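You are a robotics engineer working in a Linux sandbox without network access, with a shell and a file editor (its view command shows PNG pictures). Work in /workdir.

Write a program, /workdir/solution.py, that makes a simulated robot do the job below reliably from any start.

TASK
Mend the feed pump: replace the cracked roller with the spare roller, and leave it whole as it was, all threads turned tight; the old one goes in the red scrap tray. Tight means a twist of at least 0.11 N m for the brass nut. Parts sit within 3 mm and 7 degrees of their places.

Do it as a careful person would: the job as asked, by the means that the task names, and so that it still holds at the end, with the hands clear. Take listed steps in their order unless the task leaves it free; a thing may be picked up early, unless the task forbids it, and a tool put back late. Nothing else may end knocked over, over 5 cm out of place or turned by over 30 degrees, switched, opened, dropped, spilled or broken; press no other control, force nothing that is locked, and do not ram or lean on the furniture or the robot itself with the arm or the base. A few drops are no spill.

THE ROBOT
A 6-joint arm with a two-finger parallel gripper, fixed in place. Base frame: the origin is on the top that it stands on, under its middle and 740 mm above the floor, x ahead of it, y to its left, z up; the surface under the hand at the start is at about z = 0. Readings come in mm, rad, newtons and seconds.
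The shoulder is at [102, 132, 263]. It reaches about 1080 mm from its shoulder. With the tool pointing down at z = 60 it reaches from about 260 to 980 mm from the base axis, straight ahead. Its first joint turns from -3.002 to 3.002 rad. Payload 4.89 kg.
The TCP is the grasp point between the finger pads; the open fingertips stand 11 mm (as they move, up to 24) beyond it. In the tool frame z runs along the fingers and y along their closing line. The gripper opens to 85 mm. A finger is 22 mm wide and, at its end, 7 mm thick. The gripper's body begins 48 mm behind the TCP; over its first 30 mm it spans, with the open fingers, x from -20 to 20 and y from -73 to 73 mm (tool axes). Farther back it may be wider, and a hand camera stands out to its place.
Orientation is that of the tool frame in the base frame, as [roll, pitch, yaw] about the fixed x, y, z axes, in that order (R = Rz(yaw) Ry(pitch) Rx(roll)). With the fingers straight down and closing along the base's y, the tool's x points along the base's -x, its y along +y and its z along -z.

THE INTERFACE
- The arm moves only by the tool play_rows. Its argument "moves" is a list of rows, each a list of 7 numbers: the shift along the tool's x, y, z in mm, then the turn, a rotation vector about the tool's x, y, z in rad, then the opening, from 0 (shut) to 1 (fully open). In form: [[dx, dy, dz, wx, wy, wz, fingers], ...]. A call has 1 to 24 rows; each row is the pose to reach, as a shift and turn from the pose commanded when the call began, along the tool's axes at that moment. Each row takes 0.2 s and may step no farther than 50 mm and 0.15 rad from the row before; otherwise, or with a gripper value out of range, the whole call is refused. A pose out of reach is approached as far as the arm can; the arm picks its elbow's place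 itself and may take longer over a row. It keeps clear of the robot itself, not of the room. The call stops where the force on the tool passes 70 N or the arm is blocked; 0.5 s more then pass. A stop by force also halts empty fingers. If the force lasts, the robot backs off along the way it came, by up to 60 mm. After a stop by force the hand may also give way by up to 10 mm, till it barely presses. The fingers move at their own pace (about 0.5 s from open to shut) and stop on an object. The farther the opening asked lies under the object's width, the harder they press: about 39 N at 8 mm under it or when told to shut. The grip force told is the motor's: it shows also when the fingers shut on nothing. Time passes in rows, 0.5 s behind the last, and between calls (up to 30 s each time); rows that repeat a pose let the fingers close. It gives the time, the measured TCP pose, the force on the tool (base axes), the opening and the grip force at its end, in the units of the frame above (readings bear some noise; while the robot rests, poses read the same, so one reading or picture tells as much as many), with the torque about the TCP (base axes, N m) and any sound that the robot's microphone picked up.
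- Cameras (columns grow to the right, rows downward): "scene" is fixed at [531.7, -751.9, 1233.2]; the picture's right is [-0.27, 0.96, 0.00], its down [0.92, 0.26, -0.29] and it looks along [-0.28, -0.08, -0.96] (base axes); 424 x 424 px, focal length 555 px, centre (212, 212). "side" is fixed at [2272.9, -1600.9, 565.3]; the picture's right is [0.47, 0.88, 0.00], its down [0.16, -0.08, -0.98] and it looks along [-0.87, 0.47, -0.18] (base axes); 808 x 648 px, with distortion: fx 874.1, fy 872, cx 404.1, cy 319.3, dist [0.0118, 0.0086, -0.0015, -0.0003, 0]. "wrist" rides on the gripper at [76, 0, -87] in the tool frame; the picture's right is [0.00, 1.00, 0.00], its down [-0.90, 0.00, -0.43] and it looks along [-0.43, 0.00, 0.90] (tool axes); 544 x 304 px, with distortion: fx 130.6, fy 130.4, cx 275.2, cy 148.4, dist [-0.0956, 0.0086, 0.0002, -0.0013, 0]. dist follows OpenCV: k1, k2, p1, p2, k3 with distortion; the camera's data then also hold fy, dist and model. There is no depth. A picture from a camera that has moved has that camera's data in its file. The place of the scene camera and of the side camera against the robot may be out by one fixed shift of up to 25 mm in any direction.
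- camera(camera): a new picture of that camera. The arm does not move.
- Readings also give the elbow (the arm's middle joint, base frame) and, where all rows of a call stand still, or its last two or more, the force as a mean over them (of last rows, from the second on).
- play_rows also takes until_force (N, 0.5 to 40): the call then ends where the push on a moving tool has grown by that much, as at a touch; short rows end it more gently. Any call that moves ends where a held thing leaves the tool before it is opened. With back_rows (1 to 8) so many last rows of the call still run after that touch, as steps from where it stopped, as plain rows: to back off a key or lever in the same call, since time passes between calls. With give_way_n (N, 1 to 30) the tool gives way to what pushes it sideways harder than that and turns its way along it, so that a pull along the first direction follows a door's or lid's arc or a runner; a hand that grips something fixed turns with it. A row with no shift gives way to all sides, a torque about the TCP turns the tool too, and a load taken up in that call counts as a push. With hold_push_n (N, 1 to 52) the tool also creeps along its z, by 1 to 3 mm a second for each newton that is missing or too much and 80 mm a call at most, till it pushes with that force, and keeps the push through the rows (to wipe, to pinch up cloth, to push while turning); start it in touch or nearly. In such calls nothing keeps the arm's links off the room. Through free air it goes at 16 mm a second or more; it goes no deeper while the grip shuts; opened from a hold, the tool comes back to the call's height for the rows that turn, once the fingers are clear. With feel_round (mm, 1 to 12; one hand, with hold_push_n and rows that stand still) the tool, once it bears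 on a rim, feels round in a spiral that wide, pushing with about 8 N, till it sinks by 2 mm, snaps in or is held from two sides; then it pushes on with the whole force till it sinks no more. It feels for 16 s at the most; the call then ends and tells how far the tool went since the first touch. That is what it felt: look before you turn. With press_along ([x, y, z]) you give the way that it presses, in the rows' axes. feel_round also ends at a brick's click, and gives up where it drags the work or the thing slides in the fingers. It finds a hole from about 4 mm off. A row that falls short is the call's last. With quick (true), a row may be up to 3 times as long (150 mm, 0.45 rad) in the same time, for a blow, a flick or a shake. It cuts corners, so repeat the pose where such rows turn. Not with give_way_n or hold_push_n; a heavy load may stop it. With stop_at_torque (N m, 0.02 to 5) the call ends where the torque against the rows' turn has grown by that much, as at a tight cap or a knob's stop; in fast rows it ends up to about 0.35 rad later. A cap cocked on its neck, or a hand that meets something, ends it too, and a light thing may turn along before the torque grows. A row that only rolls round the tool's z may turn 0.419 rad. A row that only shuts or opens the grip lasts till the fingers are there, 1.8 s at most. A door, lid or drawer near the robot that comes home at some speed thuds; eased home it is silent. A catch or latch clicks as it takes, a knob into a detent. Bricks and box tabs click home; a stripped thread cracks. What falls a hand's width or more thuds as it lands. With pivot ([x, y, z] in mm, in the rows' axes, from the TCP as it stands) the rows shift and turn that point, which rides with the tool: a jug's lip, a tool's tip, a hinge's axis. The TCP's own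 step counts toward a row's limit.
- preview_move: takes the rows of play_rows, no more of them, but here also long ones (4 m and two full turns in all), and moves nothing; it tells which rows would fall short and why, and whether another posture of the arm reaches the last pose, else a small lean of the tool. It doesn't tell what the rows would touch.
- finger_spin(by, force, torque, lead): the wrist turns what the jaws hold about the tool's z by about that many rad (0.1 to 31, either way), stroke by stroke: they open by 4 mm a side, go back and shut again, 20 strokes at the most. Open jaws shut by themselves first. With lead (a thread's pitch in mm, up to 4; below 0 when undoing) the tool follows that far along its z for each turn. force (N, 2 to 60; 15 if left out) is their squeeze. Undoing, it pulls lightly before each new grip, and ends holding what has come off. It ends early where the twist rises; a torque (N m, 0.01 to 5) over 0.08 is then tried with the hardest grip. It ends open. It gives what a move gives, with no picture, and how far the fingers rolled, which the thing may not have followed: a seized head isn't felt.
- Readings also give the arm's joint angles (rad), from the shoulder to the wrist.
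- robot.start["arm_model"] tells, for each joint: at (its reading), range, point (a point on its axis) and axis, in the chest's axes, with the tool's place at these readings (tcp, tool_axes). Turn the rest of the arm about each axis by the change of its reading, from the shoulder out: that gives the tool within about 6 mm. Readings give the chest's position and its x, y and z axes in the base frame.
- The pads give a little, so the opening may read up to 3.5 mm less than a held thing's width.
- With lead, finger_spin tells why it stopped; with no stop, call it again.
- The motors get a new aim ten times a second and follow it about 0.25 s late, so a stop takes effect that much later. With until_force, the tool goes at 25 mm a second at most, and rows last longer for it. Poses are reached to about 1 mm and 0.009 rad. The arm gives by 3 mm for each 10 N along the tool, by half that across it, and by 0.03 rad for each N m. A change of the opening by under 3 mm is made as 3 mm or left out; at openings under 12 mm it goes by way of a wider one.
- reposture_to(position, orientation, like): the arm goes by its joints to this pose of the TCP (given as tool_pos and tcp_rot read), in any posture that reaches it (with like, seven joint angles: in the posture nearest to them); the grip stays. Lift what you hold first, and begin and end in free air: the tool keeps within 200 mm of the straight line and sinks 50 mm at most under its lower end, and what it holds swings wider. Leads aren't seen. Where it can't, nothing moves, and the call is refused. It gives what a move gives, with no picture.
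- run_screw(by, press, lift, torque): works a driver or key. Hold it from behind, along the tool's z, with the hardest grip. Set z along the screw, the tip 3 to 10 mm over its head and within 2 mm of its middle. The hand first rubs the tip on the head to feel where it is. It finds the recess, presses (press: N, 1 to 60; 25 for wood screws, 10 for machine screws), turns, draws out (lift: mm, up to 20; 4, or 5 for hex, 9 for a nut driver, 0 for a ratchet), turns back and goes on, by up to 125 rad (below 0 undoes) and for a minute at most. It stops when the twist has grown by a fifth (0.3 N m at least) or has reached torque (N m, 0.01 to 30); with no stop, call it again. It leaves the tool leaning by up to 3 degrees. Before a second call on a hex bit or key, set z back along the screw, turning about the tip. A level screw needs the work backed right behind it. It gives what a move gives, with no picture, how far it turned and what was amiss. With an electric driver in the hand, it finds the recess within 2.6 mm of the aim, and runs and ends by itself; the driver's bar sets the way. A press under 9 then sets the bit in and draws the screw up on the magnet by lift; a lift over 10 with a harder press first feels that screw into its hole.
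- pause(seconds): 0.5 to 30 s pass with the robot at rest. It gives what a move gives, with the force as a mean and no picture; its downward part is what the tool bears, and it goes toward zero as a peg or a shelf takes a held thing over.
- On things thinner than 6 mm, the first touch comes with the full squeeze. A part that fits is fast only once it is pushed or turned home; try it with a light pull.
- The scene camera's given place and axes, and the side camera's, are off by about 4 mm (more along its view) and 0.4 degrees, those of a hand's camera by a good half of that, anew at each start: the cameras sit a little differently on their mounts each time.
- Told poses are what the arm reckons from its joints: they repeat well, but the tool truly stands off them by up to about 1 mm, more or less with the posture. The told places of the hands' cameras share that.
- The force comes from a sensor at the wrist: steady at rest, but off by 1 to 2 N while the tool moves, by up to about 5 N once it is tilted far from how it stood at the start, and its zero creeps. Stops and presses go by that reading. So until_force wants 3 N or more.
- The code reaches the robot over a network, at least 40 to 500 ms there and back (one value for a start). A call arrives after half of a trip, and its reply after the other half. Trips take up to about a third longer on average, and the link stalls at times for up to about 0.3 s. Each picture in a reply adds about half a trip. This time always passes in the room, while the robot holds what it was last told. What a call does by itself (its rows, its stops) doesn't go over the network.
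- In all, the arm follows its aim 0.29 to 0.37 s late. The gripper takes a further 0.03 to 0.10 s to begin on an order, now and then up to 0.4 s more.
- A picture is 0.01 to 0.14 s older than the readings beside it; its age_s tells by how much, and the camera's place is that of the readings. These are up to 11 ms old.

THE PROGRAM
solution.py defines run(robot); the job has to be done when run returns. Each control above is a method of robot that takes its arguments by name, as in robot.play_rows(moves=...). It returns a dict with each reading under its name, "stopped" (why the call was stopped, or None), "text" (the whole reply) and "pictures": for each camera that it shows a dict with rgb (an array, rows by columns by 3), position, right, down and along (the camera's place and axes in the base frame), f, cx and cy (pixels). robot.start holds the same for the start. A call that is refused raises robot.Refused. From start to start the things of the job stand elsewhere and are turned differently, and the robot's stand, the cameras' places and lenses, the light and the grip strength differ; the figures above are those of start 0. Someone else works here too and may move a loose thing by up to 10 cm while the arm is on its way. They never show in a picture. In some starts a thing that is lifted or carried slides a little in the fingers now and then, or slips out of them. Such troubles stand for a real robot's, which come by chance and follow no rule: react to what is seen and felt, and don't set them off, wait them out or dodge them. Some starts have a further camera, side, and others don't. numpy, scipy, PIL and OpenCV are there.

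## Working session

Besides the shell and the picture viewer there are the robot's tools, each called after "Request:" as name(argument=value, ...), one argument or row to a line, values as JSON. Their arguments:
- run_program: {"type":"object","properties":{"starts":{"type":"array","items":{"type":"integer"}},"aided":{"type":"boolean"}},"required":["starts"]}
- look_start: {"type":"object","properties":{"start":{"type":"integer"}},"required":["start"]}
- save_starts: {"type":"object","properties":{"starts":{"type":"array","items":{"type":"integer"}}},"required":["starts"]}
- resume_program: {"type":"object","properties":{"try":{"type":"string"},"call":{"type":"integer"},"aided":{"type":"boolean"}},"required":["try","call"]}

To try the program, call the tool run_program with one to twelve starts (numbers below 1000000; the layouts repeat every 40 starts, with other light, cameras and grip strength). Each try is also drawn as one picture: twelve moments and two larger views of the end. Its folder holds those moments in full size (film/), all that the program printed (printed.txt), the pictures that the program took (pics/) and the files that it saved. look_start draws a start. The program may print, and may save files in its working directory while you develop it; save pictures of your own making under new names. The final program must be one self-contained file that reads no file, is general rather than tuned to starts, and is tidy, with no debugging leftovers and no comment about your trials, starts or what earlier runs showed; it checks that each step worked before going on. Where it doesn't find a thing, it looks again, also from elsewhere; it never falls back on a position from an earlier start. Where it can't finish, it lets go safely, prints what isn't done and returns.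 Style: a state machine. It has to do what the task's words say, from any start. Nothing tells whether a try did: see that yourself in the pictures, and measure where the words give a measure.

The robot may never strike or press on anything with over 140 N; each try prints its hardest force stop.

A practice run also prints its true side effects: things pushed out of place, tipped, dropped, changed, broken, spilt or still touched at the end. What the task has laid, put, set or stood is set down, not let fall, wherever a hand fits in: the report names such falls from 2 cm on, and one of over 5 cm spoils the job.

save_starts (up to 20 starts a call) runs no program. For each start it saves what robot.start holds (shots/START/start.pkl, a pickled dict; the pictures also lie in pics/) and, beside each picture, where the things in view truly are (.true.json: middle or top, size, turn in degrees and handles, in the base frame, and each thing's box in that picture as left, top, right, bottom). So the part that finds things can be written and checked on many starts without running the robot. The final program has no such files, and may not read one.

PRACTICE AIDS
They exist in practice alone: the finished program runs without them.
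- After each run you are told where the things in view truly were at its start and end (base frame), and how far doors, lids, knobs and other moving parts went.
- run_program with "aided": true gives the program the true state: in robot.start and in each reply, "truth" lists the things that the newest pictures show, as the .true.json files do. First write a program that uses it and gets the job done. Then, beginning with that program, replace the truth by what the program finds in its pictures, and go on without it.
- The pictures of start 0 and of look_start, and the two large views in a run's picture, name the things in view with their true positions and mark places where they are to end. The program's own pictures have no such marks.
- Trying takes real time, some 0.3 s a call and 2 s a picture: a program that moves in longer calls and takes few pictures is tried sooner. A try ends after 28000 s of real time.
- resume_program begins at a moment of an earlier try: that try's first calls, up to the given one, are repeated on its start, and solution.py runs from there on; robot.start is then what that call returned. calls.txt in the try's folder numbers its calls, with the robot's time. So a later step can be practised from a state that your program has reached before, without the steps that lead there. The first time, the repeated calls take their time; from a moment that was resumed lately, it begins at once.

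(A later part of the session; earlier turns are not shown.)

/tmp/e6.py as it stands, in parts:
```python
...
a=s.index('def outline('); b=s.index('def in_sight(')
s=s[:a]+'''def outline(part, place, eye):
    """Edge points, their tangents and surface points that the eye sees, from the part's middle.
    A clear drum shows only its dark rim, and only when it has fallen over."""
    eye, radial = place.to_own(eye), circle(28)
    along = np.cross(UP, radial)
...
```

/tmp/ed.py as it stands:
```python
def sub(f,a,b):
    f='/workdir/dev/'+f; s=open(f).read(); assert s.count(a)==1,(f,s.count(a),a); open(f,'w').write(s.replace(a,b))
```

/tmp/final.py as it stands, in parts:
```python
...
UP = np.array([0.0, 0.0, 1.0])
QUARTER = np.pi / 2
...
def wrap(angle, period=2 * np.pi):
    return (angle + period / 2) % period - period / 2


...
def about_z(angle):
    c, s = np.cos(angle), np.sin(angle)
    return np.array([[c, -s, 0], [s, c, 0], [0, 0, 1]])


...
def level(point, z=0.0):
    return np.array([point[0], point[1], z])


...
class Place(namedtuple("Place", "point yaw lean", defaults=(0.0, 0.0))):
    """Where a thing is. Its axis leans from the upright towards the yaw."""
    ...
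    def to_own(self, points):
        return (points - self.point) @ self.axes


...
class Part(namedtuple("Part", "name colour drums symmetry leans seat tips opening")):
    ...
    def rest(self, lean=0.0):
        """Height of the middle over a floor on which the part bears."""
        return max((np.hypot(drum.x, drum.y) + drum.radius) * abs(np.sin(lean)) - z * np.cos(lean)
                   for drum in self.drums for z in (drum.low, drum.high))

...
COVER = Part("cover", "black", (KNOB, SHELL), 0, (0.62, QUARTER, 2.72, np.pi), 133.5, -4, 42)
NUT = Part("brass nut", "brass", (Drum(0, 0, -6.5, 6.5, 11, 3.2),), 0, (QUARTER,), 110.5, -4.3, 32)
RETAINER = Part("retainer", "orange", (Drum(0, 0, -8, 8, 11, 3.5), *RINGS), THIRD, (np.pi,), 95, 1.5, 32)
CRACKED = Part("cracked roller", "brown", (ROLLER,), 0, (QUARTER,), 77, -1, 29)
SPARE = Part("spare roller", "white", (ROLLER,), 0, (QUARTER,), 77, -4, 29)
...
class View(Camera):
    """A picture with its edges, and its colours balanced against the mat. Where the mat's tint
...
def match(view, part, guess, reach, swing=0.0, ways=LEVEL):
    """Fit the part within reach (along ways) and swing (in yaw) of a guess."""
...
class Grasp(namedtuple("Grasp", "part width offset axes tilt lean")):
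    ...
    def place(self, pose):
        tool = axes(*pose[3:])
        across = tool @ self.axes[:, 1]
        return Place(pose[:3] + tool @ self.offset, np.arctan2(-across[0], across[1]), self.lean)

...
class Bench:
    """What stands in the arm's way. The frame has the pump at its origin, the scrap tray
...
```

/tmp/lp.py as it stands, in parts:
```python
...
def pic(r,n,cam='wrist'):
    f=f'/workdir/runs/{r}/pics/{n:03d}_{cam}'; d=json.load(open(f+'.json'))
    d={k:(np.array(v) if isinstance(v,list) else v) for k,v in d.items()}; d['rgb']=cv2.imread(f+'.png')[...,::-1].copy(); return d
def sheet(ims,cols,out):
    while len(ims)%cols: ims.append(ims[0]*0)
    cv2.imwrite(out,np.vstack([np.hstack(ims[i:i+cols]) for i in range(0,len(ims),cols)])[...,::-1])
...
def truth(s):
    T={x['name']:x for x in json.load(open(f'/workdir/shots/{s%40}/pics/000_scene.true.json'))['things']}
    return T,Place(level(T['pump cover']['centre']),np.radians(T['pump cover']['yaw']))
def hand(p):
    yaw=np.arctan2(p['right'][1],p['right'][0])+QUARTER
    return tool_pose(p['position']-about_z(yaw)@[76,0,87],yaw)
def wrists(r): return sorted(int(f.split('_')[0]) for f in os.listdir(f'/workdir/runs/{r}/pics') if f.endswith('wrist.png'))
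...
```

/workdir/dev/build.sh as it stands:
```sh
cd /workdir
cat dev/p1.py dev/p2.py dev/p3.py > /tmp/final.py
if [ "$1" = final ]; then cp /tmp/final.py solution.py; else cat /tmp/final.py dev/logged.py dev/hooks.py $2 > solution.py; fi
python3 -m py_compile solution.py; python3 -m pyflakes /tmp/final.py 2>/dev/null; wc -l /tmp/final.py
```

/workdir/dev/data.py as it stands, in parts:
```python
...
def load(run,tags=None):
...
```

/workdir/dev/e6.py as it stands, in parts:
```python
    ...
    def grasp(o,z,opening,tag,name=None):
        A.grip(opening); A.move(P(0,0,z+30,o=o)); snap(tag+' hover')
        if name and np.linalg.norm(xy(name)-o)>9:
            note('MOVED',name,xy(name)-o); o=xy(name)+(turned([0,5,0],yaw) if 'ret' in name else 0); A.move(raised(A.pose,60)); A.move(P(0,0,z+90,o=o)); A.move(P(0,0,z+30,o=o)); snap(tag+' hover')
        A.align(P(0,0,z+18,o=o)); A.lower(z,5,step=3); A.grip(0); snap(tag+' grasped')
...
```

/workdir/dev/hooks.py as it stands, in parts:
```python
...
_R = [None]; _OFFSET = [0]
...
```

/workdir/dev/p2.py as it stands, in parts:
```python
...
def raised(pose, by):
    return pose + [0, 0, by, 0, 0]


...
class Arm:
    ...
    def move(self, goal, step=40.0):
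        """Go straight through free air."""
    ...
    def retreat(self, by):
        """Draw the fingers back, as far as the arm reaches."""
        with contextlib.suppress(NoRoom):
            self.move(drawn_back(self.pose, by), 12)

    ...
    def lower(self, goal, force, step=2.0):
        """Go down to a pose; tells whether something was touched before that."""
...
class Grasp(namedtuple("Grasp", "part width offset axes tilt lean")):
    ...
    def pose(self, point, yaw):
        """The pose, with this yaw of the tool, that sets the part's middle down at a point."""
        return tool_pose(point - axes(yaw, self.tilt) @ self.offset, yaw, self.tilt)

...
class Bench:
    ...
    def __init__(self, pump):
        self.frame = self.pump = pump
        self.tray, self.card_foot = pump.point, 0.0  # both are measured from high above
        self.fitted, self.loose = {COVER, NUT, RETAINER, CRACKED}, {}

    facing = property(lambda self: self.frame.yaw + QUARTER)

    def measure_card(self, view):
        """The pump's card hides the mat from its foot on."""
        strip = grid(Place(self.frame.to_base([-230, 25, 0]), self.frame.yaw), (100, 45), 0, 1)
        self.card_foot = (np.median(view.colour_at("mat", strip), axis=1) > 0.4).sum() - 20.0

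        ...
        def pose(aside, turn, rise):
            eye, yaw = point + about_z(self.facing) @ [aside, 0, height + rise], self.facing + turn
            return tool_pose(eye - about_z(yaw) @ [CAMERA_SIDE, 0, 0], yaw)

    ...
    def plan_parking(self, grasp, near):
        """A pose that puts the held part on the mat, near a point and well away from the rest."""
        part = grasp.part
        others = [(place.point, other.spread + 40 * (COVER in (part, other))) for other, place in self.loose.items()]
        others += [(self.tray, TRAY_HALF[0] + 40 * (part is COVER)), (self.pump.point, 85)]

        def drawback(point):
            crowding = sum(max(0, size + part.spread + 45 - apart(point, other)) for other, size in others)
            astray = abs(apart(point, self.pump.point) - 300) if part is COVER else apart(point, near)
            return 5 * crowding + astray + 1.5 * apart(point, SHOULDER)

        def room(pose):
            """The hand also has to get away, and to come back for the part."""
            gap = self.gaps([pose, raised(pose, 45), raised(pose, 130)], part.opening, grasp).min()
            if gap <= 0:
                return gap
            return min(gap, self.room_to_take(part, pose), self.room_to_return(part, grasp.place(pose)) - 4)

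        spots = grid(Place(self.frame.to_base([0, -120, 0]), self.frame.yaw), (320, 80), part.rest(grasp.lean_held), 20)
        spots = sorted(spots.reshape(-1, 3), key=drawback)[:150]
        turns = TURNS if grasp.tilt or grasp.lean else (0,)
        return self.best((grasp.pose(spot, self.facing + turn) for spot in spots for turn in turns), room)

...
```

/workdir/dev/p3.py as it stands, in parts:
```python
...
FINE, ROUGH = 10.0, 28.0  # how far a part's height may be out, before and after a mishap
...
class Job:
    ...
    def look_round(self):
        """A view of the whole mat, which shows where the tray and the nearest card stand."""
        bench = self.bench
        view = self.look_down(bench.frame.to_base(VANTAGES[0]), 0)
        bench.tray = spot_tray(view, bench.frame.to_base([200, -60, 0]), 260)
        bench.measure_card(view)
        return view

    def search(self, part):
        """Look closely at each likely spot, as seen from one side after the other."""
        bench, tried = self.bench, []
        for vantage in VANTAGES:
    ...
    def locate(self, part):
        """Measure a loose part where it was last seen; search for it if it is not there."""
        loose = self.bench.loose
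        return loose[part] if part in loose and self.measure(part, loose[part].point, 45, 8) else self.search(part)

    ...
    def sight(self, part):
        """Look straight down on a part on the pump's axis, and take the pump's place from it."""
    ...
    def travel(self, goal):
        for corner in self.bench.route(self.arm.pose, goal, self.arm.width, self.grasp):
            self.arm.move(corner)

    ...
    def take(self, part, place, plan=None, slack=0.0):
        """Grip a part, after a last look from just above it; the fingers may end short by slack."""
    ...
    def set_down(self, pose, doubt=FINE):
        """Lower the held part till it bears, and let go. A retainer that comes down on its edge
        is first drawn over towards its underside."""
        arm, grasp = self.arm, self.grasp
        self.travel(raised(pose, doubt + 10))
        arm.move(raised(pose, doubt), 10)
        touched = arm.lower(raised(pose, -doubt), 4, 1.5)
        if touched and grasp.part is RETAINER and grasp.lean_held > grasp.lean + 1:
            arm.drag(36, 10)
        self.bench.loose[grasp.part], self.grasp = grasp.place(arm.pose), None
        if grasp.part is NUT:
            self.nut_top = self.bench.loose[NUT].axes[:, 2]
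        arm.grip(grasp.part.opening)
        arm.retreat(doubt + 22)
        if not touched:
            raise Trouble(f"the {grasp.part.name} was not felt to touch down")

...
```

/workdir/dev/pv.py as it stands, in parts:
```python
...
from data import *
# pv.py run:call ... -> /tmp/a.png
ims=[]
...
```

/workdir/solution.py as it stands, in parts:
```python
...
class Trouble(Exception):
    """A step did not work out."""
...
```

Request:
run_program(
  starts=[4023,4024,4026,4029,4031,4032,4034,4036,4037,4019,4053,4056],
)

```text
start 4023: the program ran to its end; ended at 609 s after 294 calls; force stops 0; side effects: none; picture: runs/040_start4023/film.png
truly, at the start (base frame, mm): spare roller middle [79.0, -733.0, 10.0], turned 81.0 degrees; pump roller middle [284.0, -698.0, 77.0], turned 0.0 degrees; pump roller middle [244.0, -698.0, 77.0], turned 0.0 degrees; roller retainer middle [264.0, -715.0, 95.0], turned 0.0 degrees; pump cover middle [264.0, -710.0, 98.0], turned 0.0 degrees; cracked roller middle [264.0, -733.0, 77.0], turned 0.0 degrees; red scrap tray inside top [534.0, -714.0, 4.0], turned 0.0 degrees; thumb nut middle [495.0, -149.0, 8.0], turned -180.0 degrees
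truly, at the end (base frame, mm): spare roller middle [264.0, -733.0, 77.0], turned 77.0 degrees; pump roller middle [284.0, -698.0, 77.0], turned 0.0 degrees; pump roller middle [244.0, -698.0, 77.0], turned 0.0 degrees; roller retainer middle [264.0, -716.0, 95.0], turned -1.0 degrees; pump cover middle [264.0, -709.0, 98.0], turned -19.0 degrees; cracked roller middle [522.0, -732.0, 14.0], turned 0.0 degrees; red scrap tray inside top [534.0, -714.0, 4.0], turned 0.0 degrees; feed pump middle [264.0, -715.0, 57.0], turned 0.0 degrees; fermenter leaflet middle [429.0, -513.0, 133.0], turned -180.0 degrees; scrap tray middle [534.0, -714.0, 11.0], turned 0.0 degrees; pump leaflet middle [-28.0, -541.0, 133.0], turned 1.0 degrees
The pump is mended.

start 4024: the program ran to its end; ended at 607 s after 274 calls; force stops 0; side effects: none; picture: runs/040_start4024/film.png
truly, at the start (base frame, mm): spare roller middle [140.0, -883.0, 10.0], turned 149.0 degrees; pump roller middle [185.0, -749.0, 77.0], turned 0.0 degrees; pump roller middle [145.0, -749.0, 77.0], turned 0.0 degrees; roller retainer middle [165.0, -766.0, 95.0], turned 0.0 degrees; brass nut middle [165.0, -760.0, 110.0], turned 0.0 degrees; pump cover middle [165.0, -760.0, 98.0], turned 0.0 degrees; cracked roller middle [165.0, -783.0, 77.0], turned 0.0 degrees; red scrap tray inside top [435.0, -765.0, 4.0], turned 0.0 degrees; head plate middle [465.0, -345.0, 16.0], turned 180.0 degrees; thumb nut middle [397.0, -200.0, 8.0], turned 180.0 degrees; fermenter leaflet middle [330.0, -564.0, 133.0], turned 180.0 degrees; impeller middle [215.0, -172.0, 9.0], turned 180.0 degrees; fermenter vessel middle [155.0, -300.0, 68.0], turned -180.0 degrees; rotor leaflet middle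 [696.0, -620.0, 133.0], turned 90.0 degrees
truly, at the end (base frame, mm): spare roller middle [165.0, -782.0, 77.0], turned 149.0 degrees; pump roller middle [185.0, -748.0, 77.0], turned 0.0 degrees; pump roller middle [145.0, -748.0, 77.0], turned 0.0 degrees; roller retainer middle [165.0, -765.0, 95.0], turned 0.0 degrees; brass nut middle [165.0, -760.0, 110.0], turned 83.0 degrees; pump cover middle [165.0, -760.0, 98.0], turned -1.0 degrees; cracked roller middle [423.0, -779.0, 14.0], turned 0.0 degrees; red scrap tray inside top [435.0, -765.0, 4.0], turned 0.0 degrees; feed pump middle [165.0, -766.0, 57.0], turned 0.0 degrees; fermenter leaflet middle [330.0, -564.0, 133.0], turned 180.0 degrees; scrap tray middle [435.0, -765.0, 11.0], turned 0.0 degrees; pump leaflet middle [-135.0, -576.0, 133.0], turned 4.0 degrees
The pump is mended.

start 4026: the program ran to its end; ended at 520 s after 275 calls; force stops 0; side effects: none; picture: runs/040_start4026/film.png
truly, at the start (base frame, mm): spare roller middle [34.0, -789.0, 10.0], turned 116.0 degrees; pump roller middle [185.0, -749.0, 77.0], turned 0.0 degrees; pump roller middle [145.0, -749.0, 77.0], turned 0.0 degrees; roller retainer middle [165.0, -766.0, 95.0], turned 0.0 degrees; brass nut middle [165.0, -760.0, 110.0], turned 0.0 degrees; pump cover middle [165.0, -760.0, 98.0], turned 0.0 degrees; cracked roller middle [165.0, -783.0, 77.0], turned 0.0 degrees; red scrap tray inside top [435.0, -765.0, 4.0], turned 0.0 degrees; fermenter leaflet middle [330.0, -564.0, 133.0], turned 180.0 degrees; head plate middle [465.0, -345.0, 16.0], turned 180.0 degrees; fermenter vessel middle [155.0, -300.0, 68.0], turned -180.0 degrees; air sparger middle [26.0, -415.0, 71.0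], turned 180.0 degrees; thumb nut middle [397.0, -200.0, 8.0], turned 180.0 degrees
truly, at the end (base frame, mm): spare roller middle [165.0, -783.0, 77.0], turned 116.0 degrees; pump roller middle [185.0, -748.0, 77.0], turned 0.0 degrees; pump roller middle [146.0, -749.0, 77.0], turned 0.0 degrees; roller retainer middle [166.0, -766.0, 95.0], turned 0.0 degrees; brass nut middle [165.0, -760.0, 110.0], turned 77.0 degrees; pump cover middle [165.0, -760.0, 98.0], turned 0.0 degrees; cracked roller middle [424.0, -780.0, 14.0], turned 1.0 degrees; red scrap tray inside top [435.0, -765.0, 4.0], turned 0.0 degrees; feed pump middle [165.0, -766.0, 57.0], turned 0.0 degrees; fermenter leaflet middle [330.0, -564.0, 133.0], turned 180.0 degrees; scrap tray middle [435.0, -765.0, 11.0], turned 0.0 degrees; pump leaflet middle [-136.0, -577.0, 133.0], turned 3.0 degrees
The pump is mended.

start 4029: the program ran to its end; ended at 566 s after 273 calls; force stops 0; side effects: none; picture: runs/040_start4029/film.png
truly, at the start (base frame, mm): spare roller middle [546.0, -585.0, 10.0], turned -27.0 degrees; pump roller middle [625.0, -434.0, 77.0], turned 45.0 degrees; pump roller middle [597.0, -462.0, 77.0], turned 45.0 degrees; roller retainer middle [623.0, -460.0, 95.0], turned 45.0 degrees; brass nut middle [619.0, -456.0, 110.0], turned 45.0 degrees; pump cover middle [619.0, -456.0, 98.0], turned 45.0 degrees; cracked roller middle [635.0, -472.0, 77.0], turned 45.0 degrees; red scrap tray inside top [813.0, -269.0, 4.0], turned 45.0 degrees; air sparger middle [277.0, -311.0, 71.0], turned -135.0 degrees; fermenter leaflet middle [597.0, -201.0, 133.0], turned -135.0 degrees; harvest tube middle [226.0, -292.0, 63.0], turned -135.0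 degrees; acidity probe middle [243.0, -343.0, 61.0], turned -135.0 degrees; feed pump middle [623.0, -460.0, 57.0], turned 45.0 degrees; oxygen probe middle [209.0, -377.0, 61.0], turned -135.0 degrees; stirrer shaft middle [192.0, -326.0, 72.0], turned -135.0 degrees; pump leaflet middle [294.0, -563.0, 133.0], turned 44.0 degrees
truly, at the end (base frame, mm): spare roller middle [634.0, -472.0, 77.0], turned -27.0 degrees; pump roller middle [625.0, -433.0, 77.0], turned 44.0 degrees; pump roller middle [596.0, -461.0, 77.0], turned 44.0 degrees; roller retainer middle [622.0, -460.0, 95.0], turned 44.0 degrees; brass nut middle [618.0, -455.0, 110.0], turned 109.0 degrees; pump cover middle [618.0, -455.0, 98.0], turned 45.0 degrees; cracked roller middle [814.0, -285.0, 14.0], turned 44.0 degrees; red scrap tray inside top [813.0, -269.0, 4.0], turned 45.0 degrees; feed pump middle [622.0, -460.0, 57.0], turned 44.0 degrees; fermenter leaflet middle [597.0, -201.0, 133.0], turned -135.0 degrees; scrap tray middle [813.0, -269.0, 11.0], turned 45.0 degrees; pump leaflet middle [294.0, -563.0, 133.0], turned 44.0 degrees
The pump is mended.

start 4031: the program ran to its end; ended at 571 s after 323 calls; force stops 0; side effects: none; picture: runs/040_start4031/film.png
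truly, at the start (base frame, mm): spare roller middle [565.0, -645.0, 10.0], turned -131.0 degrees; pump roller middle [589.0, -469.0, 77.0], turned 45.0 degrees; pump roller middle [561.0, -497.0, 77.0], turned 45.0 degrees; roller retainer middle [587.0, -496.0, 95.0], turned 45.0 degrees; brass nut middle [583.0, -492.0, 110.0], turned 45.0 degrees; pump cover middle [583.0, -492.0, 98.0], turned 45.0 degrees; cracked roller middle [600.0, -508.0, 77.0], turned 45.0 degrees; red scrap tray inside top [778.0, -304.0, 4.0], turned 45.0 degrees; air sparger middle [241.0, -346.0, 71.0], turned -135.0 degrees; harvest tube middle [190.0, -327.0, 63.0], turned -135.0 degrees; acidity probe middle [207.0, -378.0, 61.0], turned -135.0 degrees; stirrer shaft middle [156.0, -361.0, 72.0], turned -135.0 degrees; oxygen probe middle [173.0, -412.0, 61.0], turned -135.0 degrees; fermenter vessel middle [251.0, -173.0, 68.0], turned -135.0 degrees; exhaust condenser middle [122.0, -395.0, 54.0], turned -135.0 degrees; temperature probe middle [139.0, -446.0, 61.0], turned -135.0 degrees
truly, at the end (base frame, mm): spare roller middle [599.0, -507.0, 77.0], turned -130.0 degrees; pump roller middle [590.0, -469.0, 77.0], turned 45.0 degrees; pump roller middle [562.0, -497.0, 77.0], turned 45.0 degrees; roller retainer middle [587.0, -495.0, 95.0], turned 45.0 degrees; brass nut middle [584.0, -491.0, 110.0], turned 139.0 degrees; pump cover middle [584.0, -491.0, 98.0], turned 41.0 degrees; cracked roller middle [780.0, -321.0, 14.0], turned 41.0 degrees; red scrap tray inside top [778.0, -304.0, 4.0], turned 45.0 degrees; feed pump middle [588.0, -496.0, 57.0], turned 45.0 degrees; fermenter leaflet middle [561.0, -236.0, 133.0], turned -135.0 degrees; scrap tray middle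 [778.0, -304.0, 11.0], turned 45.0 degrees; pump leaflet middle [249.0, -561.0, 133.0], turned 43.0 degrees
Could not press the cover home: the arm stopped on its way (stopped in row 4: the held thing left the tool; the commanded pose is now the measured one)
Could not press the cover home: the arm stopped on its way (stopped in row 5: the held thing left the tool; the commanded pose is now the measured one)
The pump is mended.

start 4032: the program ran to its end; ended at 510 s after 276 calls; force stops 0; side effects: none; picture: runs/040_start4032/film.png
truly, at the start (base frame, mm): spare roller middle [504.0, -609.0, 10.0], turned -168.0 degrees; pump roller middle [625.0, -434.0, 77.0], turned 45.0 degrees; pump roller middle [597.0, -462.0, 77.0], turned 45.0 degrees; roller retainer middle [623.0, -460.0, 95.0], turned 45.0 degrees; brass nut middle [619.0, -456.0, 110.0], turned 45.0 degrees; pump cover middle [619.0, -456.0, 98.0], turned 45.0 degrees; cracked roller middle [635.0, -472.0, 77.0], turned 45.0 degrees; red scrap tray inside top [813.0, -269.0, 4.0], turned 45.0 degrees; air sparger middle [277.0, -311.0, 71.0], turned -135.0 degrees; pump leaflet middle [288.0, -551.0, 133.0], turned 48.0 degrees; acidity probe middle [243.0, -343.0, 61.0], turned -135.0 degrees; harvest tube middle [226.0, -292.0, 63.0], turned -135.0 degrees; oxygen probe middle [209.0, -377.0, 61.0], turned -135.0 degrees; stirrer shaft middle [192.0, -326.0, 72.0], turned -135.0 degrees; temperature probe middle [175.0, -411.0, 61.0], turned -135.0 degrees; feed pump middle [623.0, -460.0, 57.0], turned 45.0 degrees
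truly, at the end (base frame, mm): spare roller middle [635.0, -472.0, 77.0], turned -168.0 degrees; pump roller middle [625.0, -434.0, 77.0], turned 45.0 degrees; pump roller middle [597.0, -462.0, 77.0], turned 45.0 degrees; roller retainer middle [623.0, -460.0, 95.0], turned 45.0 degrees; brass nut middle [619.0, -456.0, 110.0], turned 125.0 degrees; pump cover middle [619.0, -456.0, 98.0], turned 44.0 degrees; cracked roller middle [815.0, -286.0, 14.0], turned 45.0 degrees; red scrap tray inside top [813.0, -269.0, 4.0], turned 45.0 degrees; feed pump middle [623.0, -460.0, 57.0], turned 45.0 degrees; fermenter leaflet middle [597.0, -201.0, 133.0], turned -135.0 degrees; scrap tray middle [813.0, -269.0, 11.0], turned 45.0 degrees; pump leaflet middle [288.0, -551.0, 133.0], turned 48.0 degrees
The pump is mended.

start 4034: the program ran to its end; ended at 385 s after 236 calls; force stops 0; side effects: none; picture: runs/040_start4034/film.png
truly, at the start (base frame, mm): spare roller middle [42.0, -881.0, 10.0], turned 178.0 degrees; pump roller middle [185.0, -749.0, 77.0], turned 0.0 degrees; pump roller middle [145.0, -749.0, 77.0], turned 0.0 degrees; roller retainer middle [165.0, -766.0, 95.0], turned 0.0 degrees; brass nut middle [165.0, -760.0, 110.0], turned 0.0 degrees; pump cover middle [165.0, -760.0, 98.0], turned 0.0 degrees; cracked roller middle [165.0, -783.0, 77.0], turned 0.0 degrees; red scrap tray inside top [435.0, -765.0, 4.0], turned 0.0 degrees; fermenter leaflet middle [330.0, -564.0, 133.0], turned 180.0 degrees; fermenter vessel middle [155.0, -300.0, 68.0], turned 180.0 degrees; air sparger middle [26.0, -415.0, 71.0], turned 180.0 degrees; harvest tube middle [3.0, -366.0, 63.0], turned -180.0 degrees; head plate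 middle [465.0, -345.0, 16.0], turned 180.0 degrees; acidity probe middle [-21.0, -414.0, 61.0], turned 180.0 degrees; impeller middle [215.0, -172.0, 9.0], turned 180.0 degrees; thumb nut middle [397.0, -200.0, 8.0], turned 180.0 degrees
truly, at the end (base frame, mm): spare roller middle [108.0, -880.0, 10.0], turned 174.0 degrees; pump roller middle [185.0, -748.0, 77.0], turned 0.0 degrees; pump roller middle [145.0, -748.0, 77.0], turned 0.0 degrees; roller retainer middle [124.0, -908.0, 15.0], turned 3.0 degrees; brass nut middle [24.0, -818.0, 7.0], turned 81.0 degrees; pump cover middle [-136.0, -800.0, 43.0], turned 0.0 degrees; cracked roller middle [425.0, -782.0, 14.0], turned 0.0 degrees; red scrap tray inside top [435.0, -765.0, 4.0], turned 0.0 degrees; feed pump middle [165.0, -766.0, 57.0], turned 0.0 degrees; fermenter leaflet middle [330.0, -564.0, 133.0], turned 180.0 degrees
Could not lift the retainer off: the hand met something on its way
Could not fit the spare roller: the spare roller is not to be seen
Could not fit the spare roller: there is no room for the arm
Could not free the hand and look round again: there is no room for the arm
Could not free the hand and look round again: there is no room for the arm
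Could not free the hand and look round again: there is no room for the arm
Not done: fit the spare roller; put the retainer back; screw the brass nut on tight; press the cover home; take the hand clear

start 4036: the program ran to its end; ended at 514 s after 276 calls; force stops 0; side effects: none; picture: runs/040_start4036/film.png
truly, at the start (base frame, mm): spare roller middle [297.0, -744.0, 10.0], turned -163.0 degrees; pump roller middle [185.0, -749.0, 77.0], turned 0.0 degrees; pump roller middle [145.0, -749.0, 77.0], turned 0.0 degrees; roller retainer middle [165.0, -766.0, 95.0], turned 0.0 degrees; brass nut middle [165.0, -760.0, 110.0], turned 0.0 degrees; pump cover middle [165.0, -760.0, 98.0], turned 0.0 degrees; cracked roller middle [165.0, -783.0, 77.0], turned 0.0 degrees; red scrap tray inside top [435.0, -765.0, 4.0], turned 0.0 degrees; fermenter leaflet middle [330.0, -564.0, 133.0], turned 180.0 degrees; head plate middle [465.0, -345.0, 16.0], turned 180.0 degrees; fermenter vessel middle [155.0, -300.0, 68.0], turned -180.0 degrees; scrap tray middle [435.0, -765.0, 11.0], turned 0.0 degrees; air sparger middle [26.0, -415.0, 71.0], turned 180.0 degrees; feed pump middle [165.0, -766.0, 57.0], turned 0.0 degrees; thumb nut middle [397.0, -200.0, 8.0], turned 180.0 degrees; rotor leaflet middle [696.0, -620.0, 133.0], turned 90.0 degrees
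truly, at the end (base frame, mm): spare roller middle [166.0, -783.0, 77.0], turned -162.0 degrees; pump roller middle [185.0, -749.0, 77.0], turned 0.0 degrees; pump roller middle [146.0, -748.0, 77.0], turned -2.0 degrees; roller retainer middle [166.0, -766.0, 95.0], turned 0.0 degrees; brass nut middle [165.0, -760.0, 110.0], turned 76.0 degrees; pump cover middle [165.0, -760.0, 98.0], turned -2.0 degrees; cracked roller middle [425.0, -781.0, 14.0], turned -1.0 degrees; red scrap tray inside top [435.0, -765.0, 4.0], turned 0.0 degrees; feed pump middle [165.0, -766.0, 57.0], turned 0.0 degrees; fermenter leaflet middle [330.0, -564.0, 133.0], turned 180.0 degrees; scrap tray middle [435.0, -765.0, 11.0], turned 0.0 degrees; pump leaflet middle [-127.0, -601.0, 133.0], turned 1.0 degrees
The pump is mended.

start 4037: the program ran to its end; ended at 504 s after 273 calls; force stops 0; side effects: none; picture: runs/040_start4037/film.png
truly, at the start (base frame, mm): spare roller middle [838.0, -2.0, 10.0], turned 33.0 degrees; pump roller middle [749.0, 185.0, 77.0], turned 90.0 degrees; pump roller middle [749.0, 145.0, 77.0], turned 90.0 degrees; roller retainer middle [766.0, 165.0, 95.0], turned 90.0 degrees; brass nut middle [760.0, 165.0, 110.0], turned 90.0 degrees; pump cover middle [760.0, 165.0, 98.0], turned 90.0 degrees; cracked roller middle [783.0, 165.0, 77.0], turned 90.0 degrees; red scrap tray inside top [765.0, 435.0, 4.0], turned 90.0 degrees; fermenter leaflet middle [564.0, 330.0, 133.0], turned -90.0 degrees; air sparger middle [415.0, 26.0, 71.0], turned -90.0 degrees; harvest tube middle [366.0, 3.0, 63.0], turned -90.0 degrees; fermenter vessel middle [300.0, 155.0, 68.0], turned -90.0 degrees; acidity probe middle [414.0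, -21.0, 61.0], turned -90.0 degrees; stirrer shaft middle [366.0, -45.0, 72.0], turned -90.0 degrees; oxygen probe middle [414.0, -69.0, 61.0], turned -90.0 degrees; probe holder middle [390.0, -45.0, 18.0], turned -90.0 degrees
truly, at the end (base frame, mm): spare roller middle [783.0, 165.0, 77.0], turned 34.0 degrees; pump roller middle [747.0, 185.0, 77.0], turned 90.0 degrees; pump roller middle [748.0, 145.0, 77.0], turned 91.0 degrees; roller retainer middle [765.0, 165.0, 95.0], turned 91.0 degrees; brass nut middle [759.0, 165.0, 110.0], turned 170.0 degrees; pump cover middle [759.0, 165.0, 98.0], turned 91.0 degrees; cracked roller middle [776.0, 423.0, 14.0], turned 90.0 degrees; red scrap tray inside top [765.0, 435.0, 4.0], turned 90.0 degrees; feed pump middle [765.0, 165.0, 57.0], turned 90.0 degrees; fermenter leaflet middle [564.0, 330.0, 133.0], turned -90.0 degrees; scrap tray middle [765.0, 435.0, 11.0], turned 90.0 degrees; pump leaflet middle [569.0, -116.0, 133.0], turned 93.0 degrees
The pump is mended.

start 4019: the program ran to its end; ended at 570 s after 295 calls; force stops 0; side effects: none; picture: runs/040_start4019/film.png
truly, at the start (base frame, mm): spare roller middle [248.0, -780.0, 10.0], turned -24.0 degrees; pump roller middle [135.0, -749.0, 77.0], turned 0.0 degrees; pump roller middle [95.0, -749.0, 77.0], turned 0.0 degrees; roller retainer middle [115.0, -766.0, 95.0], turned 0.0 degrees; brass nut middle [115.0, -760.0, 110.0], turned 0.0 degrees; pump cover middle [115.0, -760.0, 98.0], turned 0.0 degrees; red scrap tray inside top [385.0, -765.0, 4.0], turned 0.0 degrees; thumb nut middle [347.0, -200.0, 8.0], turned 180.0 degrees
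truly, at the end (base frame, mm): spare roller middle [116.0, -783.0, 77.0], turned -22.0 degrees; pump roller middle [135.0, -749.0, 77.0], turned 0.0 degrees; pump roller middle [96.0, -748.0, 77.0], turned 0.0 degrees; roller retainer middle [116.0, -766.0, 95.0], turned 0.0 degrees; brass nut middle [115.0, -760.0, 110.0], turned 70.0 degrees; pump cover middle [115.0, -760.0, 98.0], turned -2.0 degrees; cracked roller middle [376.0, -778.0, 14.0], turned -2.0 degrees; red scrap tray inside top [385.0, -765.0, 4.0], turned 0.0 degrees; feed pump middle [115.0, -766.0, 57.0], turned 0.0 degrees; fermenter leaflet middle [280.0, -564.0, 133.0], turned 180.0 degrees; scrap tray middle [385.0, -765.0, 11.0], turned 0.0 degrees; pump leaflet middle [-180.0, -626.0, 133.0], turned 0.0 degrees
Could not take the cover off: the arm stopped on its way (stopped in row 5: the held thing left the tool; the commanded pose is now the measured one)
The pump is mended.

start 4053: the program ran to its end; ended at 578 s after 275 calls; force stops 0; side effects: none; picture: runs/040_start4053/film.png
truly, at the start (base frame, mm): spare roller middle [95.0, -887.0, 10.0], turned -31.0 degrees; pump roller middle [185.0, -749.0, 77.0], turned 0.0 degrees; pump roller middle [145.0, -749.0, 77.0], turned 0.0 degrees; roller retainer middle [165.0, -766.0, 95.0], turned 0.0 degrees; brass nut middle [165.0, -760.0, 110.0], turned 0.0 degrees; pump cover middle [165.0, -760.0, 98.0], turned 0.0 degrees; cracked roller middle [165.0, -783.0, 77.0], turned 0.0 degrees; red scrap tray inside top [435.0, -765.0, 4.0], turned 0.0 degrees; thumb nut middle [397.0, -200.0, 8.0], turned 180.0 degrees
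truly, at the end (base frame, mm): spare roller middle [165.0, -782.0, 77.0], turned -31.0 degrees; pump roller middle [185.0, -748.0, 77.0], turned 0.0 degrees; pump roller middle [146.0, -748.0, 77.0], turned -1.0 degrees; roller retainer middle [165.0, -765.0, 95.0], turned -1.0 degrees; brass nut middle [165.0, -760.0, 110.0], turned 79.0 degrees; pump cover middle [165.0, -760.0, 98.0], turned -3.0 degrees; cracked roller middle [426.0, -782.0, 14.0], turned -2.0 degrees; red scrap tray inside top [435.0, -765.0, 4.0], turned 0.0 degrees; feed pump middle [165.0, -766.0, 57.0], turned 0.0 degrees; fermenter leaflet middle [330.0, -564.0, 133.0], turned 180.0 degrees; scrap tray middle [435.0, -765.0, 11.0], turned 0.0 degrees; pump leaflet middle [-134.0, -595.0, 133.0], turned -4.0 degrees
The pump is mended.

start 4056: the program ran to its end; ended at 538 s after 283 calls; force stops 0; side effects: none; picture: runs/040_start4056/film.png
truly, at the start (base frame, mm): spare roller middle [828.0, -1.0, 10.0], turned -59.0 degrees; pump roller middle [748.0, 185.0, 77.0], turned 90.0 degrees; pump roller middle [748.0, 145.0, 77.0], turned 90.0 degrees; roller retainer middle [766.0, 165.0, 95.0], turned 90.0 degrees; brass nut middle [760.0, 165.0, 110.0], turned 90.0 degrees; pump cover middle [760.0, 165.0, 98.0], turned 90.0 degrees; cracked roller middle [783.0, 165.0, 77.0], turned 90.0 degrees; red scrap tray inside top [765.0, 435.0, 4.0], turned 90.0 degrees; air sparger middle [415.0, 26.0, 71.0], turned -90.0 degrees; harvest tube middle [366.0, 3.0, 63.0], turned -90.0 degrees; acidity probe middle [414.0, -21.0, 61.0], turned -90.0 degrees; stirrer shaft middle [366.0, -45.0, 72.0], turned -90.0 degrees; oxygen probe middle [414.0,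 -69.0, 61.0], turned -90.0 degrees; temperature probe middle [414.0, -117.0, 61.0], turned -90.0 degrees; exhaust condenser middle [366.0, -93.0, 54.0], turned -90.0 degrees; fermenter vessel middle [300.0, 155.0, 68.0], turned -90.0 degrees
truly, at the end (base frame, mm): spare roller middle [782.0, 166.0, 77.0], turned -60.0 degrees; pump roller middle [748.0, 186.0, 77.0], turned 90.0 degrees; pump roller middle [748.0, 146.0, 77.0], turned 90.0 degrees; roller retainer middle [765.0, 166.0, 95.0], turned 90.0 degrees; brass nut middle [760.0, 166.0, 110.0], turned 176.0 degrees; pump cover middle [760.0, 166.0, 98.0], turned 89.0 degrees; cracked roller middle [777.0, 425.0, 14.0], turned 88.0 degrees; red scrap tray inside top [765.0, 435.0, 4.0], turned 90.0 degrees; feed pump middle [766.0, 166.0, 57.0], turned 90.0 degrees; fermenter leaflet middle [564.0, 330.0, 133.0], turned -90.0 degrees; scrap tray middle [765.0, 435.0, 11.0], turned 90.0 degrees; pump leaflet middle [582.0, -111.0, 133.0], turned 90.0 degrees
The pump is mended.
```

```bash
cd /workdir; cat > /tmp/a.py <<'EOF'
exec(open('/tmp/lp.py').read())
r='040_start4034'; T,F=truth(4034)
L=[(n,F.to_own(pic(r,n)['position']).round().astype(int).tolist(),round(np.degrees(wrap(hand(pic(r,n))[3]-F.yaw-QUARTER)))) for n in wrists(r)]
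print(L)
ws=wrists(r); k=[i for i,(n,p,y) in enumerate(L) if n>140][0]
sel=[ws[3]]+ws[k-6:k+5]
ims=[]
for n in sel:
    im=pic(r,n)['rgb']; cv2.putText(im,str(n),(5,20),0,0.7,(255,255,0),2); ims.append(im)
sheet(ims,3,'/tmp/a.png')
EOF
python3 /tmp/a.py
```

```text
[(0, [20, 365, 381], 90), (5, [53, 33, 425], 13), (8, [-3, 19, 426], 1), (10, [-2, 19, 426], 1), (12, [-126, -42, 176], 1), (15, [-1, 3, 264], 1), (17, [-2, 1, 272], -89), (20, [-1, -1, 272], 1), (22, [-1, 0, 271], 91), (25, [-70, 34, 271], 64), (27, [-1, 76, 271], 0), (30, [69, 28, 271], -68), (32, [51, -56, 271], -137), (35, [0, -1, 264], 1), (38, [-1, 76, 271], 0), (57, [-302, -40, 209], 1), (60, [0, 0, 242], 1), (63, [-1, 77, 248], 1), (138, [-141, -58, 177], 1), (140, [-1, 0, 224], 1), (143, [-1, 78, 241], 1), (164, [-2, 20, 426], 0), (167, [-42, -61, 178], 0), (169, [-2, 3, 207], 0), (171, [-2, 2, 207], 0), (174, [0, 53, 241], 0), (184, [269, 30, 156], 0), (192, [258, 12, 145], 0), (194, [-1, 1, 207], 0), (196, [-125, -44, 139], 0), (198, [-2, 20, 425], 0), (200, [-103, 50, 174], 0), (203, [-191, 42, 174], 0), (205, [21, -27, 242], 0), (207, [254, -104, 175], -92), (209, [-193, -27, 305], 0), (211, [-96, 46, 175], 0), (214, [-192, 42, 175], 0), (217, [202, -103, 175], -92), (221, [31, -104, 175], 92), (223, [188, 30, 305], 0), (225, [136, -106, 176], -91), (228, [-116, 46, 175], 0), (232, [318, 28, 176], 0), (234, [320, 32, 176], 0), (236, [-3, -32, 305], 0), (238, [216, -104, 175], -91), (241, [65, 60, 215], 0), (243, [-2, 18, 425], 1), (245, [-2, 2, 207], 1), (247, [-2, 18, 425], 1), (249, [-102, 50, 175], 1), (252, [243, -103, 175], -91), (255, [21, -28, 229], 0), (257, [-191, -30, 305], 0), (259, [-96, 46, 175], 0), (262, [32, -103, 175], 92), (266, [76, -148, 176], -91), (268, [-2, 1, 208], 0), (270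, [-4, 19, 426], 1), (272, [-2, 19, 426], 0), (274, [-2, 19, 426], 1)]
```

View /tmp/a.png

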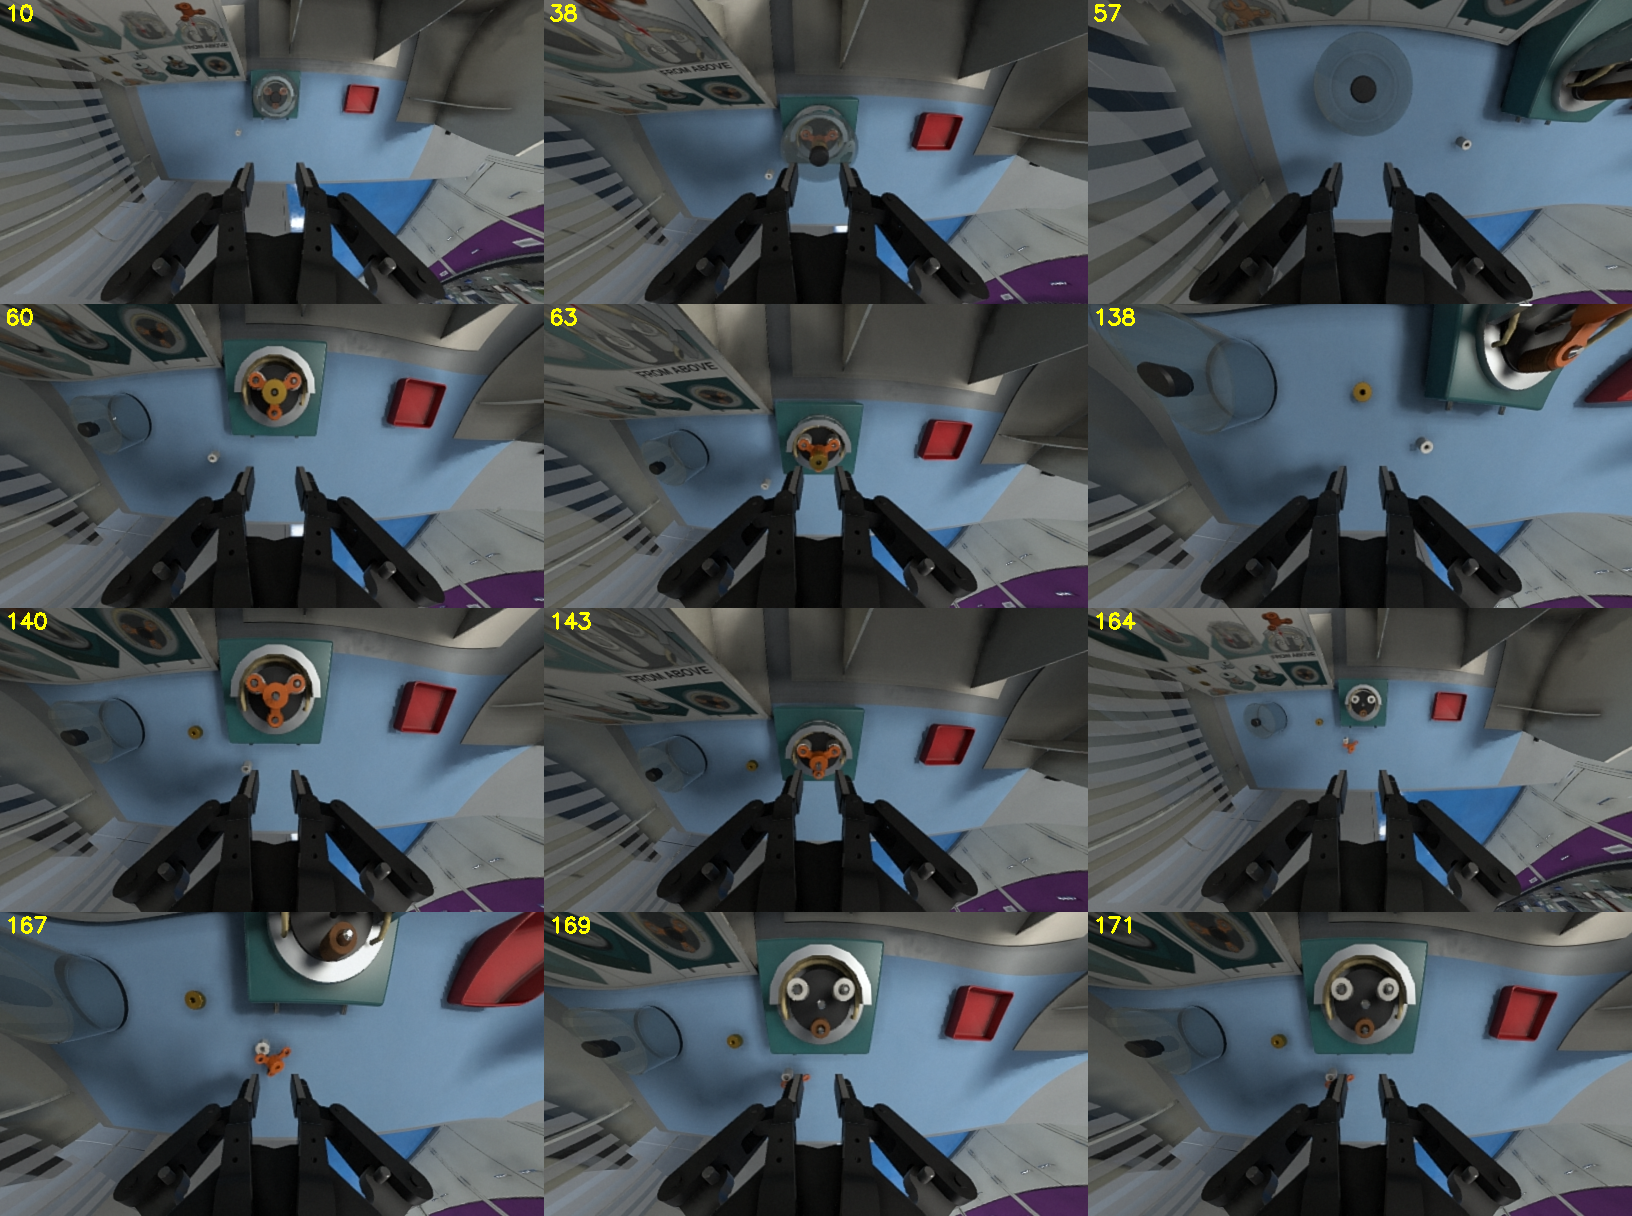

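```bash
cd /workdir; cat > /tmp/stock.py <<'EOF'
exec(open('/tmp/lp.py').read())
import sys,multiprocessing as mp
NAMES={'pump cover':COVER,'brass nut':NUT,'roller retainer':RETAINER,'cracked roller':CRACKED,'spare roller':SPARE}
def job(f):
    r=f.split('/')[-2]; s=int(r.split('start')[1]); T,F=truth(s); out=[]; rng=np.random.default_rng(s)
    L=[json.loads(l) for l in open(f)]; L=[l for l in L if l['cam']=='wrist']; ws=wrists(r)[1:]
    if len(ws)!=len(L): return out
    tint=None; done=set()
    for l,n in zip(L,ws):
        d=json.load(open(f'/workdir/runs/{r}/pics/{n:03d}_wrist.json')); e=F.to_own(np.array(d['position']))
        if not (np.hypot(e[0],e[1]-16)<8 and abs(e[2]-426)<6) or not l['truth']: continue
        p=pic(r,n); v=View(p,mat_tint=tint); tint=v.mat_tint if tint is None else tint
        for t in l['truth']:
            if t['name'] not in NAMES or 'centre' not in t or t.get('tilt',0) not in (0,180): continue
            part=NAMES[t['name']]
            if t.get('tilt',0) and part in (COVER,RETAINER): continue
            c=np.array(t['centre'],float); y=np.radians(t['yaw']); o=F.to_own(c); key=(t['name'],tuple((o/4).round()))
            if np.hypot(o[0],o[1])<90 or c[2]<0 or key in done or np.linalg.norm(c-l['tool_pos'])<70: continue
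            done.add(key)
            if part is COVER: c=c+35.5*UP
            if part is RETAINER: c=c+about_z(y)@[0,5.75,0]
            a=match(v,part,Place(c,y),5)
            b=match(v,part,Place(c+about_z(F.yaw+rng.uniform(-np.pi,0))@[rng.uniform(45,90),0,0],y),5)
            out.append((t['name'],a.colour,a.edge,b.colour,b.edge,r,n,o.round().tolist(),F.to_own(b.place.point).round().tolist()))
    return out
with mp.Pool(2) as P: R=sum(P.map(job,sorted(glob.glob('/workdir/runs/*/shots.jsonl')),1),[])
for name in NAMES:
    x=np.array([r[1:5] for r in R if r[0]==name]).reshape(-1,4)
    if len(x): print(name,len(x),'there: colour',np.percentile(x[:,0],[0,5,50]),'score',np.percentile(x[:,0]*x[:,1],[0,5,50]),' gone: colour',np.percentile(x[:,2],[50,95,100]),'score',np.percentile(x[:,2]*x[:,3],[50,95,100]))
EOF
OMP_NUM_THREADS=1 python3 /tmp/stock.py
```

```text
pump cover 77 there: colour [0.93 0.96 1.  ] score [0.17 0.29 0.39]  gone: colour [0.   0.19 0.68] score [0.   0.02 0.1 ]
brass nut 33 there: colour [0.   0.23 0.58] score [0.   0.08 0.24]  gone: colour [0. 0. 0.] score [0. 0. 0.]
roller retainer 30 there: colour [0.24 0.25 0.3 ] score [0.05 0.05 0.09]  gone: colour [0.   0.02 0.03] score [0. 0. 0.]
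cracked roller 29 there: colour [0.12 0.22 0.78] score [0.04 0.08 0.24]  gone: colour [0. 0. 0.] score [0. 0. 0.]
spare roller 122 there: colour [0.28 0.73 0.97] score [0.06 0.24 0.38]  gone: colour [0.   0.13 0.42] score [0.   0.02 0.11]
```

```bash
cd /workdir; cat > /tmp/e4.py <<'EOF'
exec(open('/tmp/ed.py').read())
for part in ('COVER','NUT','RETAINER'):
    sub('p3.py', f'''        if {part} in self.bench.fitted:
            self.take({part}, self.sight({part}))
            self.{'unscrew' if part=='NUT' else 'lift_out'}()
''', f'''        if {part} in self.bench.fitted:
            self.look_round()
            self.take({part}, self.sight({part}))
            self.{'unscrew' if part=='NUT' else 'lift_out'}()
''')
sub('p3.py', '''        """A view of the whole mat, which shows where the tray and the nearest card stand."""
''', '''        """A view of the whole mat, which shows where the tray and the nearest card stand, and
        whether a loose part has been moved."""
''')
sub('p3.py', '''        bench.measure_card(view)
        return view
''', '''        bench.measure_card(view)
        for part, place in list(bench.loose.items()):
            if not match(view, part, place, 5).sure:
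                self.locate(part)
        return view
''')
sub('p3.py', '''        self.travel(raised(pose, doubt + 10))
        arm.move(raised(pose, doubt), 10)
        touched = arm.lower(raised(pose, -doubt), 4, 1.5)
''', '''        self.travel(raised(pose, ROUGH + 10))
        arm.move(raised(pose, ROUGH), 10)
        touched = arm.lower(raised(pose, -doubt), 4, 1.5)
        if doubt < ROUGH and arm.pose[2] > pose[2] + doubt:
            self.bench.shunned.append(grasp.place(pose).point)
            arm.retreat(20)
            raise Trouble(f"something is in the way of the {grasp.part.name}")
''')
sub('p2.py', '''        self.fitted, self.loose = {COVER, NUT, RETAINER, CRACKED}, {}
''', '''        self.fitted, self.loose = {COVER, NUT, RETAINER, CRACKED}, {}
        self.shunned = []  # spots where a part could not be set down
''')
sub('p2.py', '''(self.pump.point, 85)]
''', '''(self.pump.point, 85)]
        others += [(point, 30) for point in self.shunned]
''')
EOF
python3 /tmp/e4.py; sh dev/build.sh final; awk 'length>120' solution.py; python3 dev/sim.py 'range(40)' 0.4 '[1]' 2>&1 | cut -c1-220; echo done
```

```text
1441 /tmp/final.py
done
```

```bash
cd /workdir; cat > dev/xblock.py <<'EOF'

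# experiment: the spare stands unnoticed where a part is to be parked
_plan = Bench.plan_parking; _done = []
def _blocked(self, grasp, near):
    k = int(round(_R[0].truth['red scrap tray']['centre'][0] if False else self.loose[SPARE].point[0])) if SPARE in self.loose and not _done else 0
    if not _done: _done.append(None); _WHO.append((RETAINER, NUT, RETAINER)[k % 3])
    if len(_done) == 1 and grasp.part is _WHO[0]:
        _done.append(None); real = self.loose[SPARE]
        pose = grasp.pose(level(real.point, grasp.part.rest()) + about_z(self.frame.yaw) @ ([17, -14, 0] if grasp.part is RETAINER else [6, -3, 0]), self.facing)
        self.loose[SPARE] = real._replace(point=real.point + about_z(self.frame.yaw) @ [-30, -75, 0])
        print('blocked', grasp.part.name); return pose
    return _plan(self, grasp, near)
_WHO = []
Bench.plan_parking = _blocked
EOF
sh dev/build.sh dev dev/xblock.py
```

```text
1441 /tmp/final.py
```

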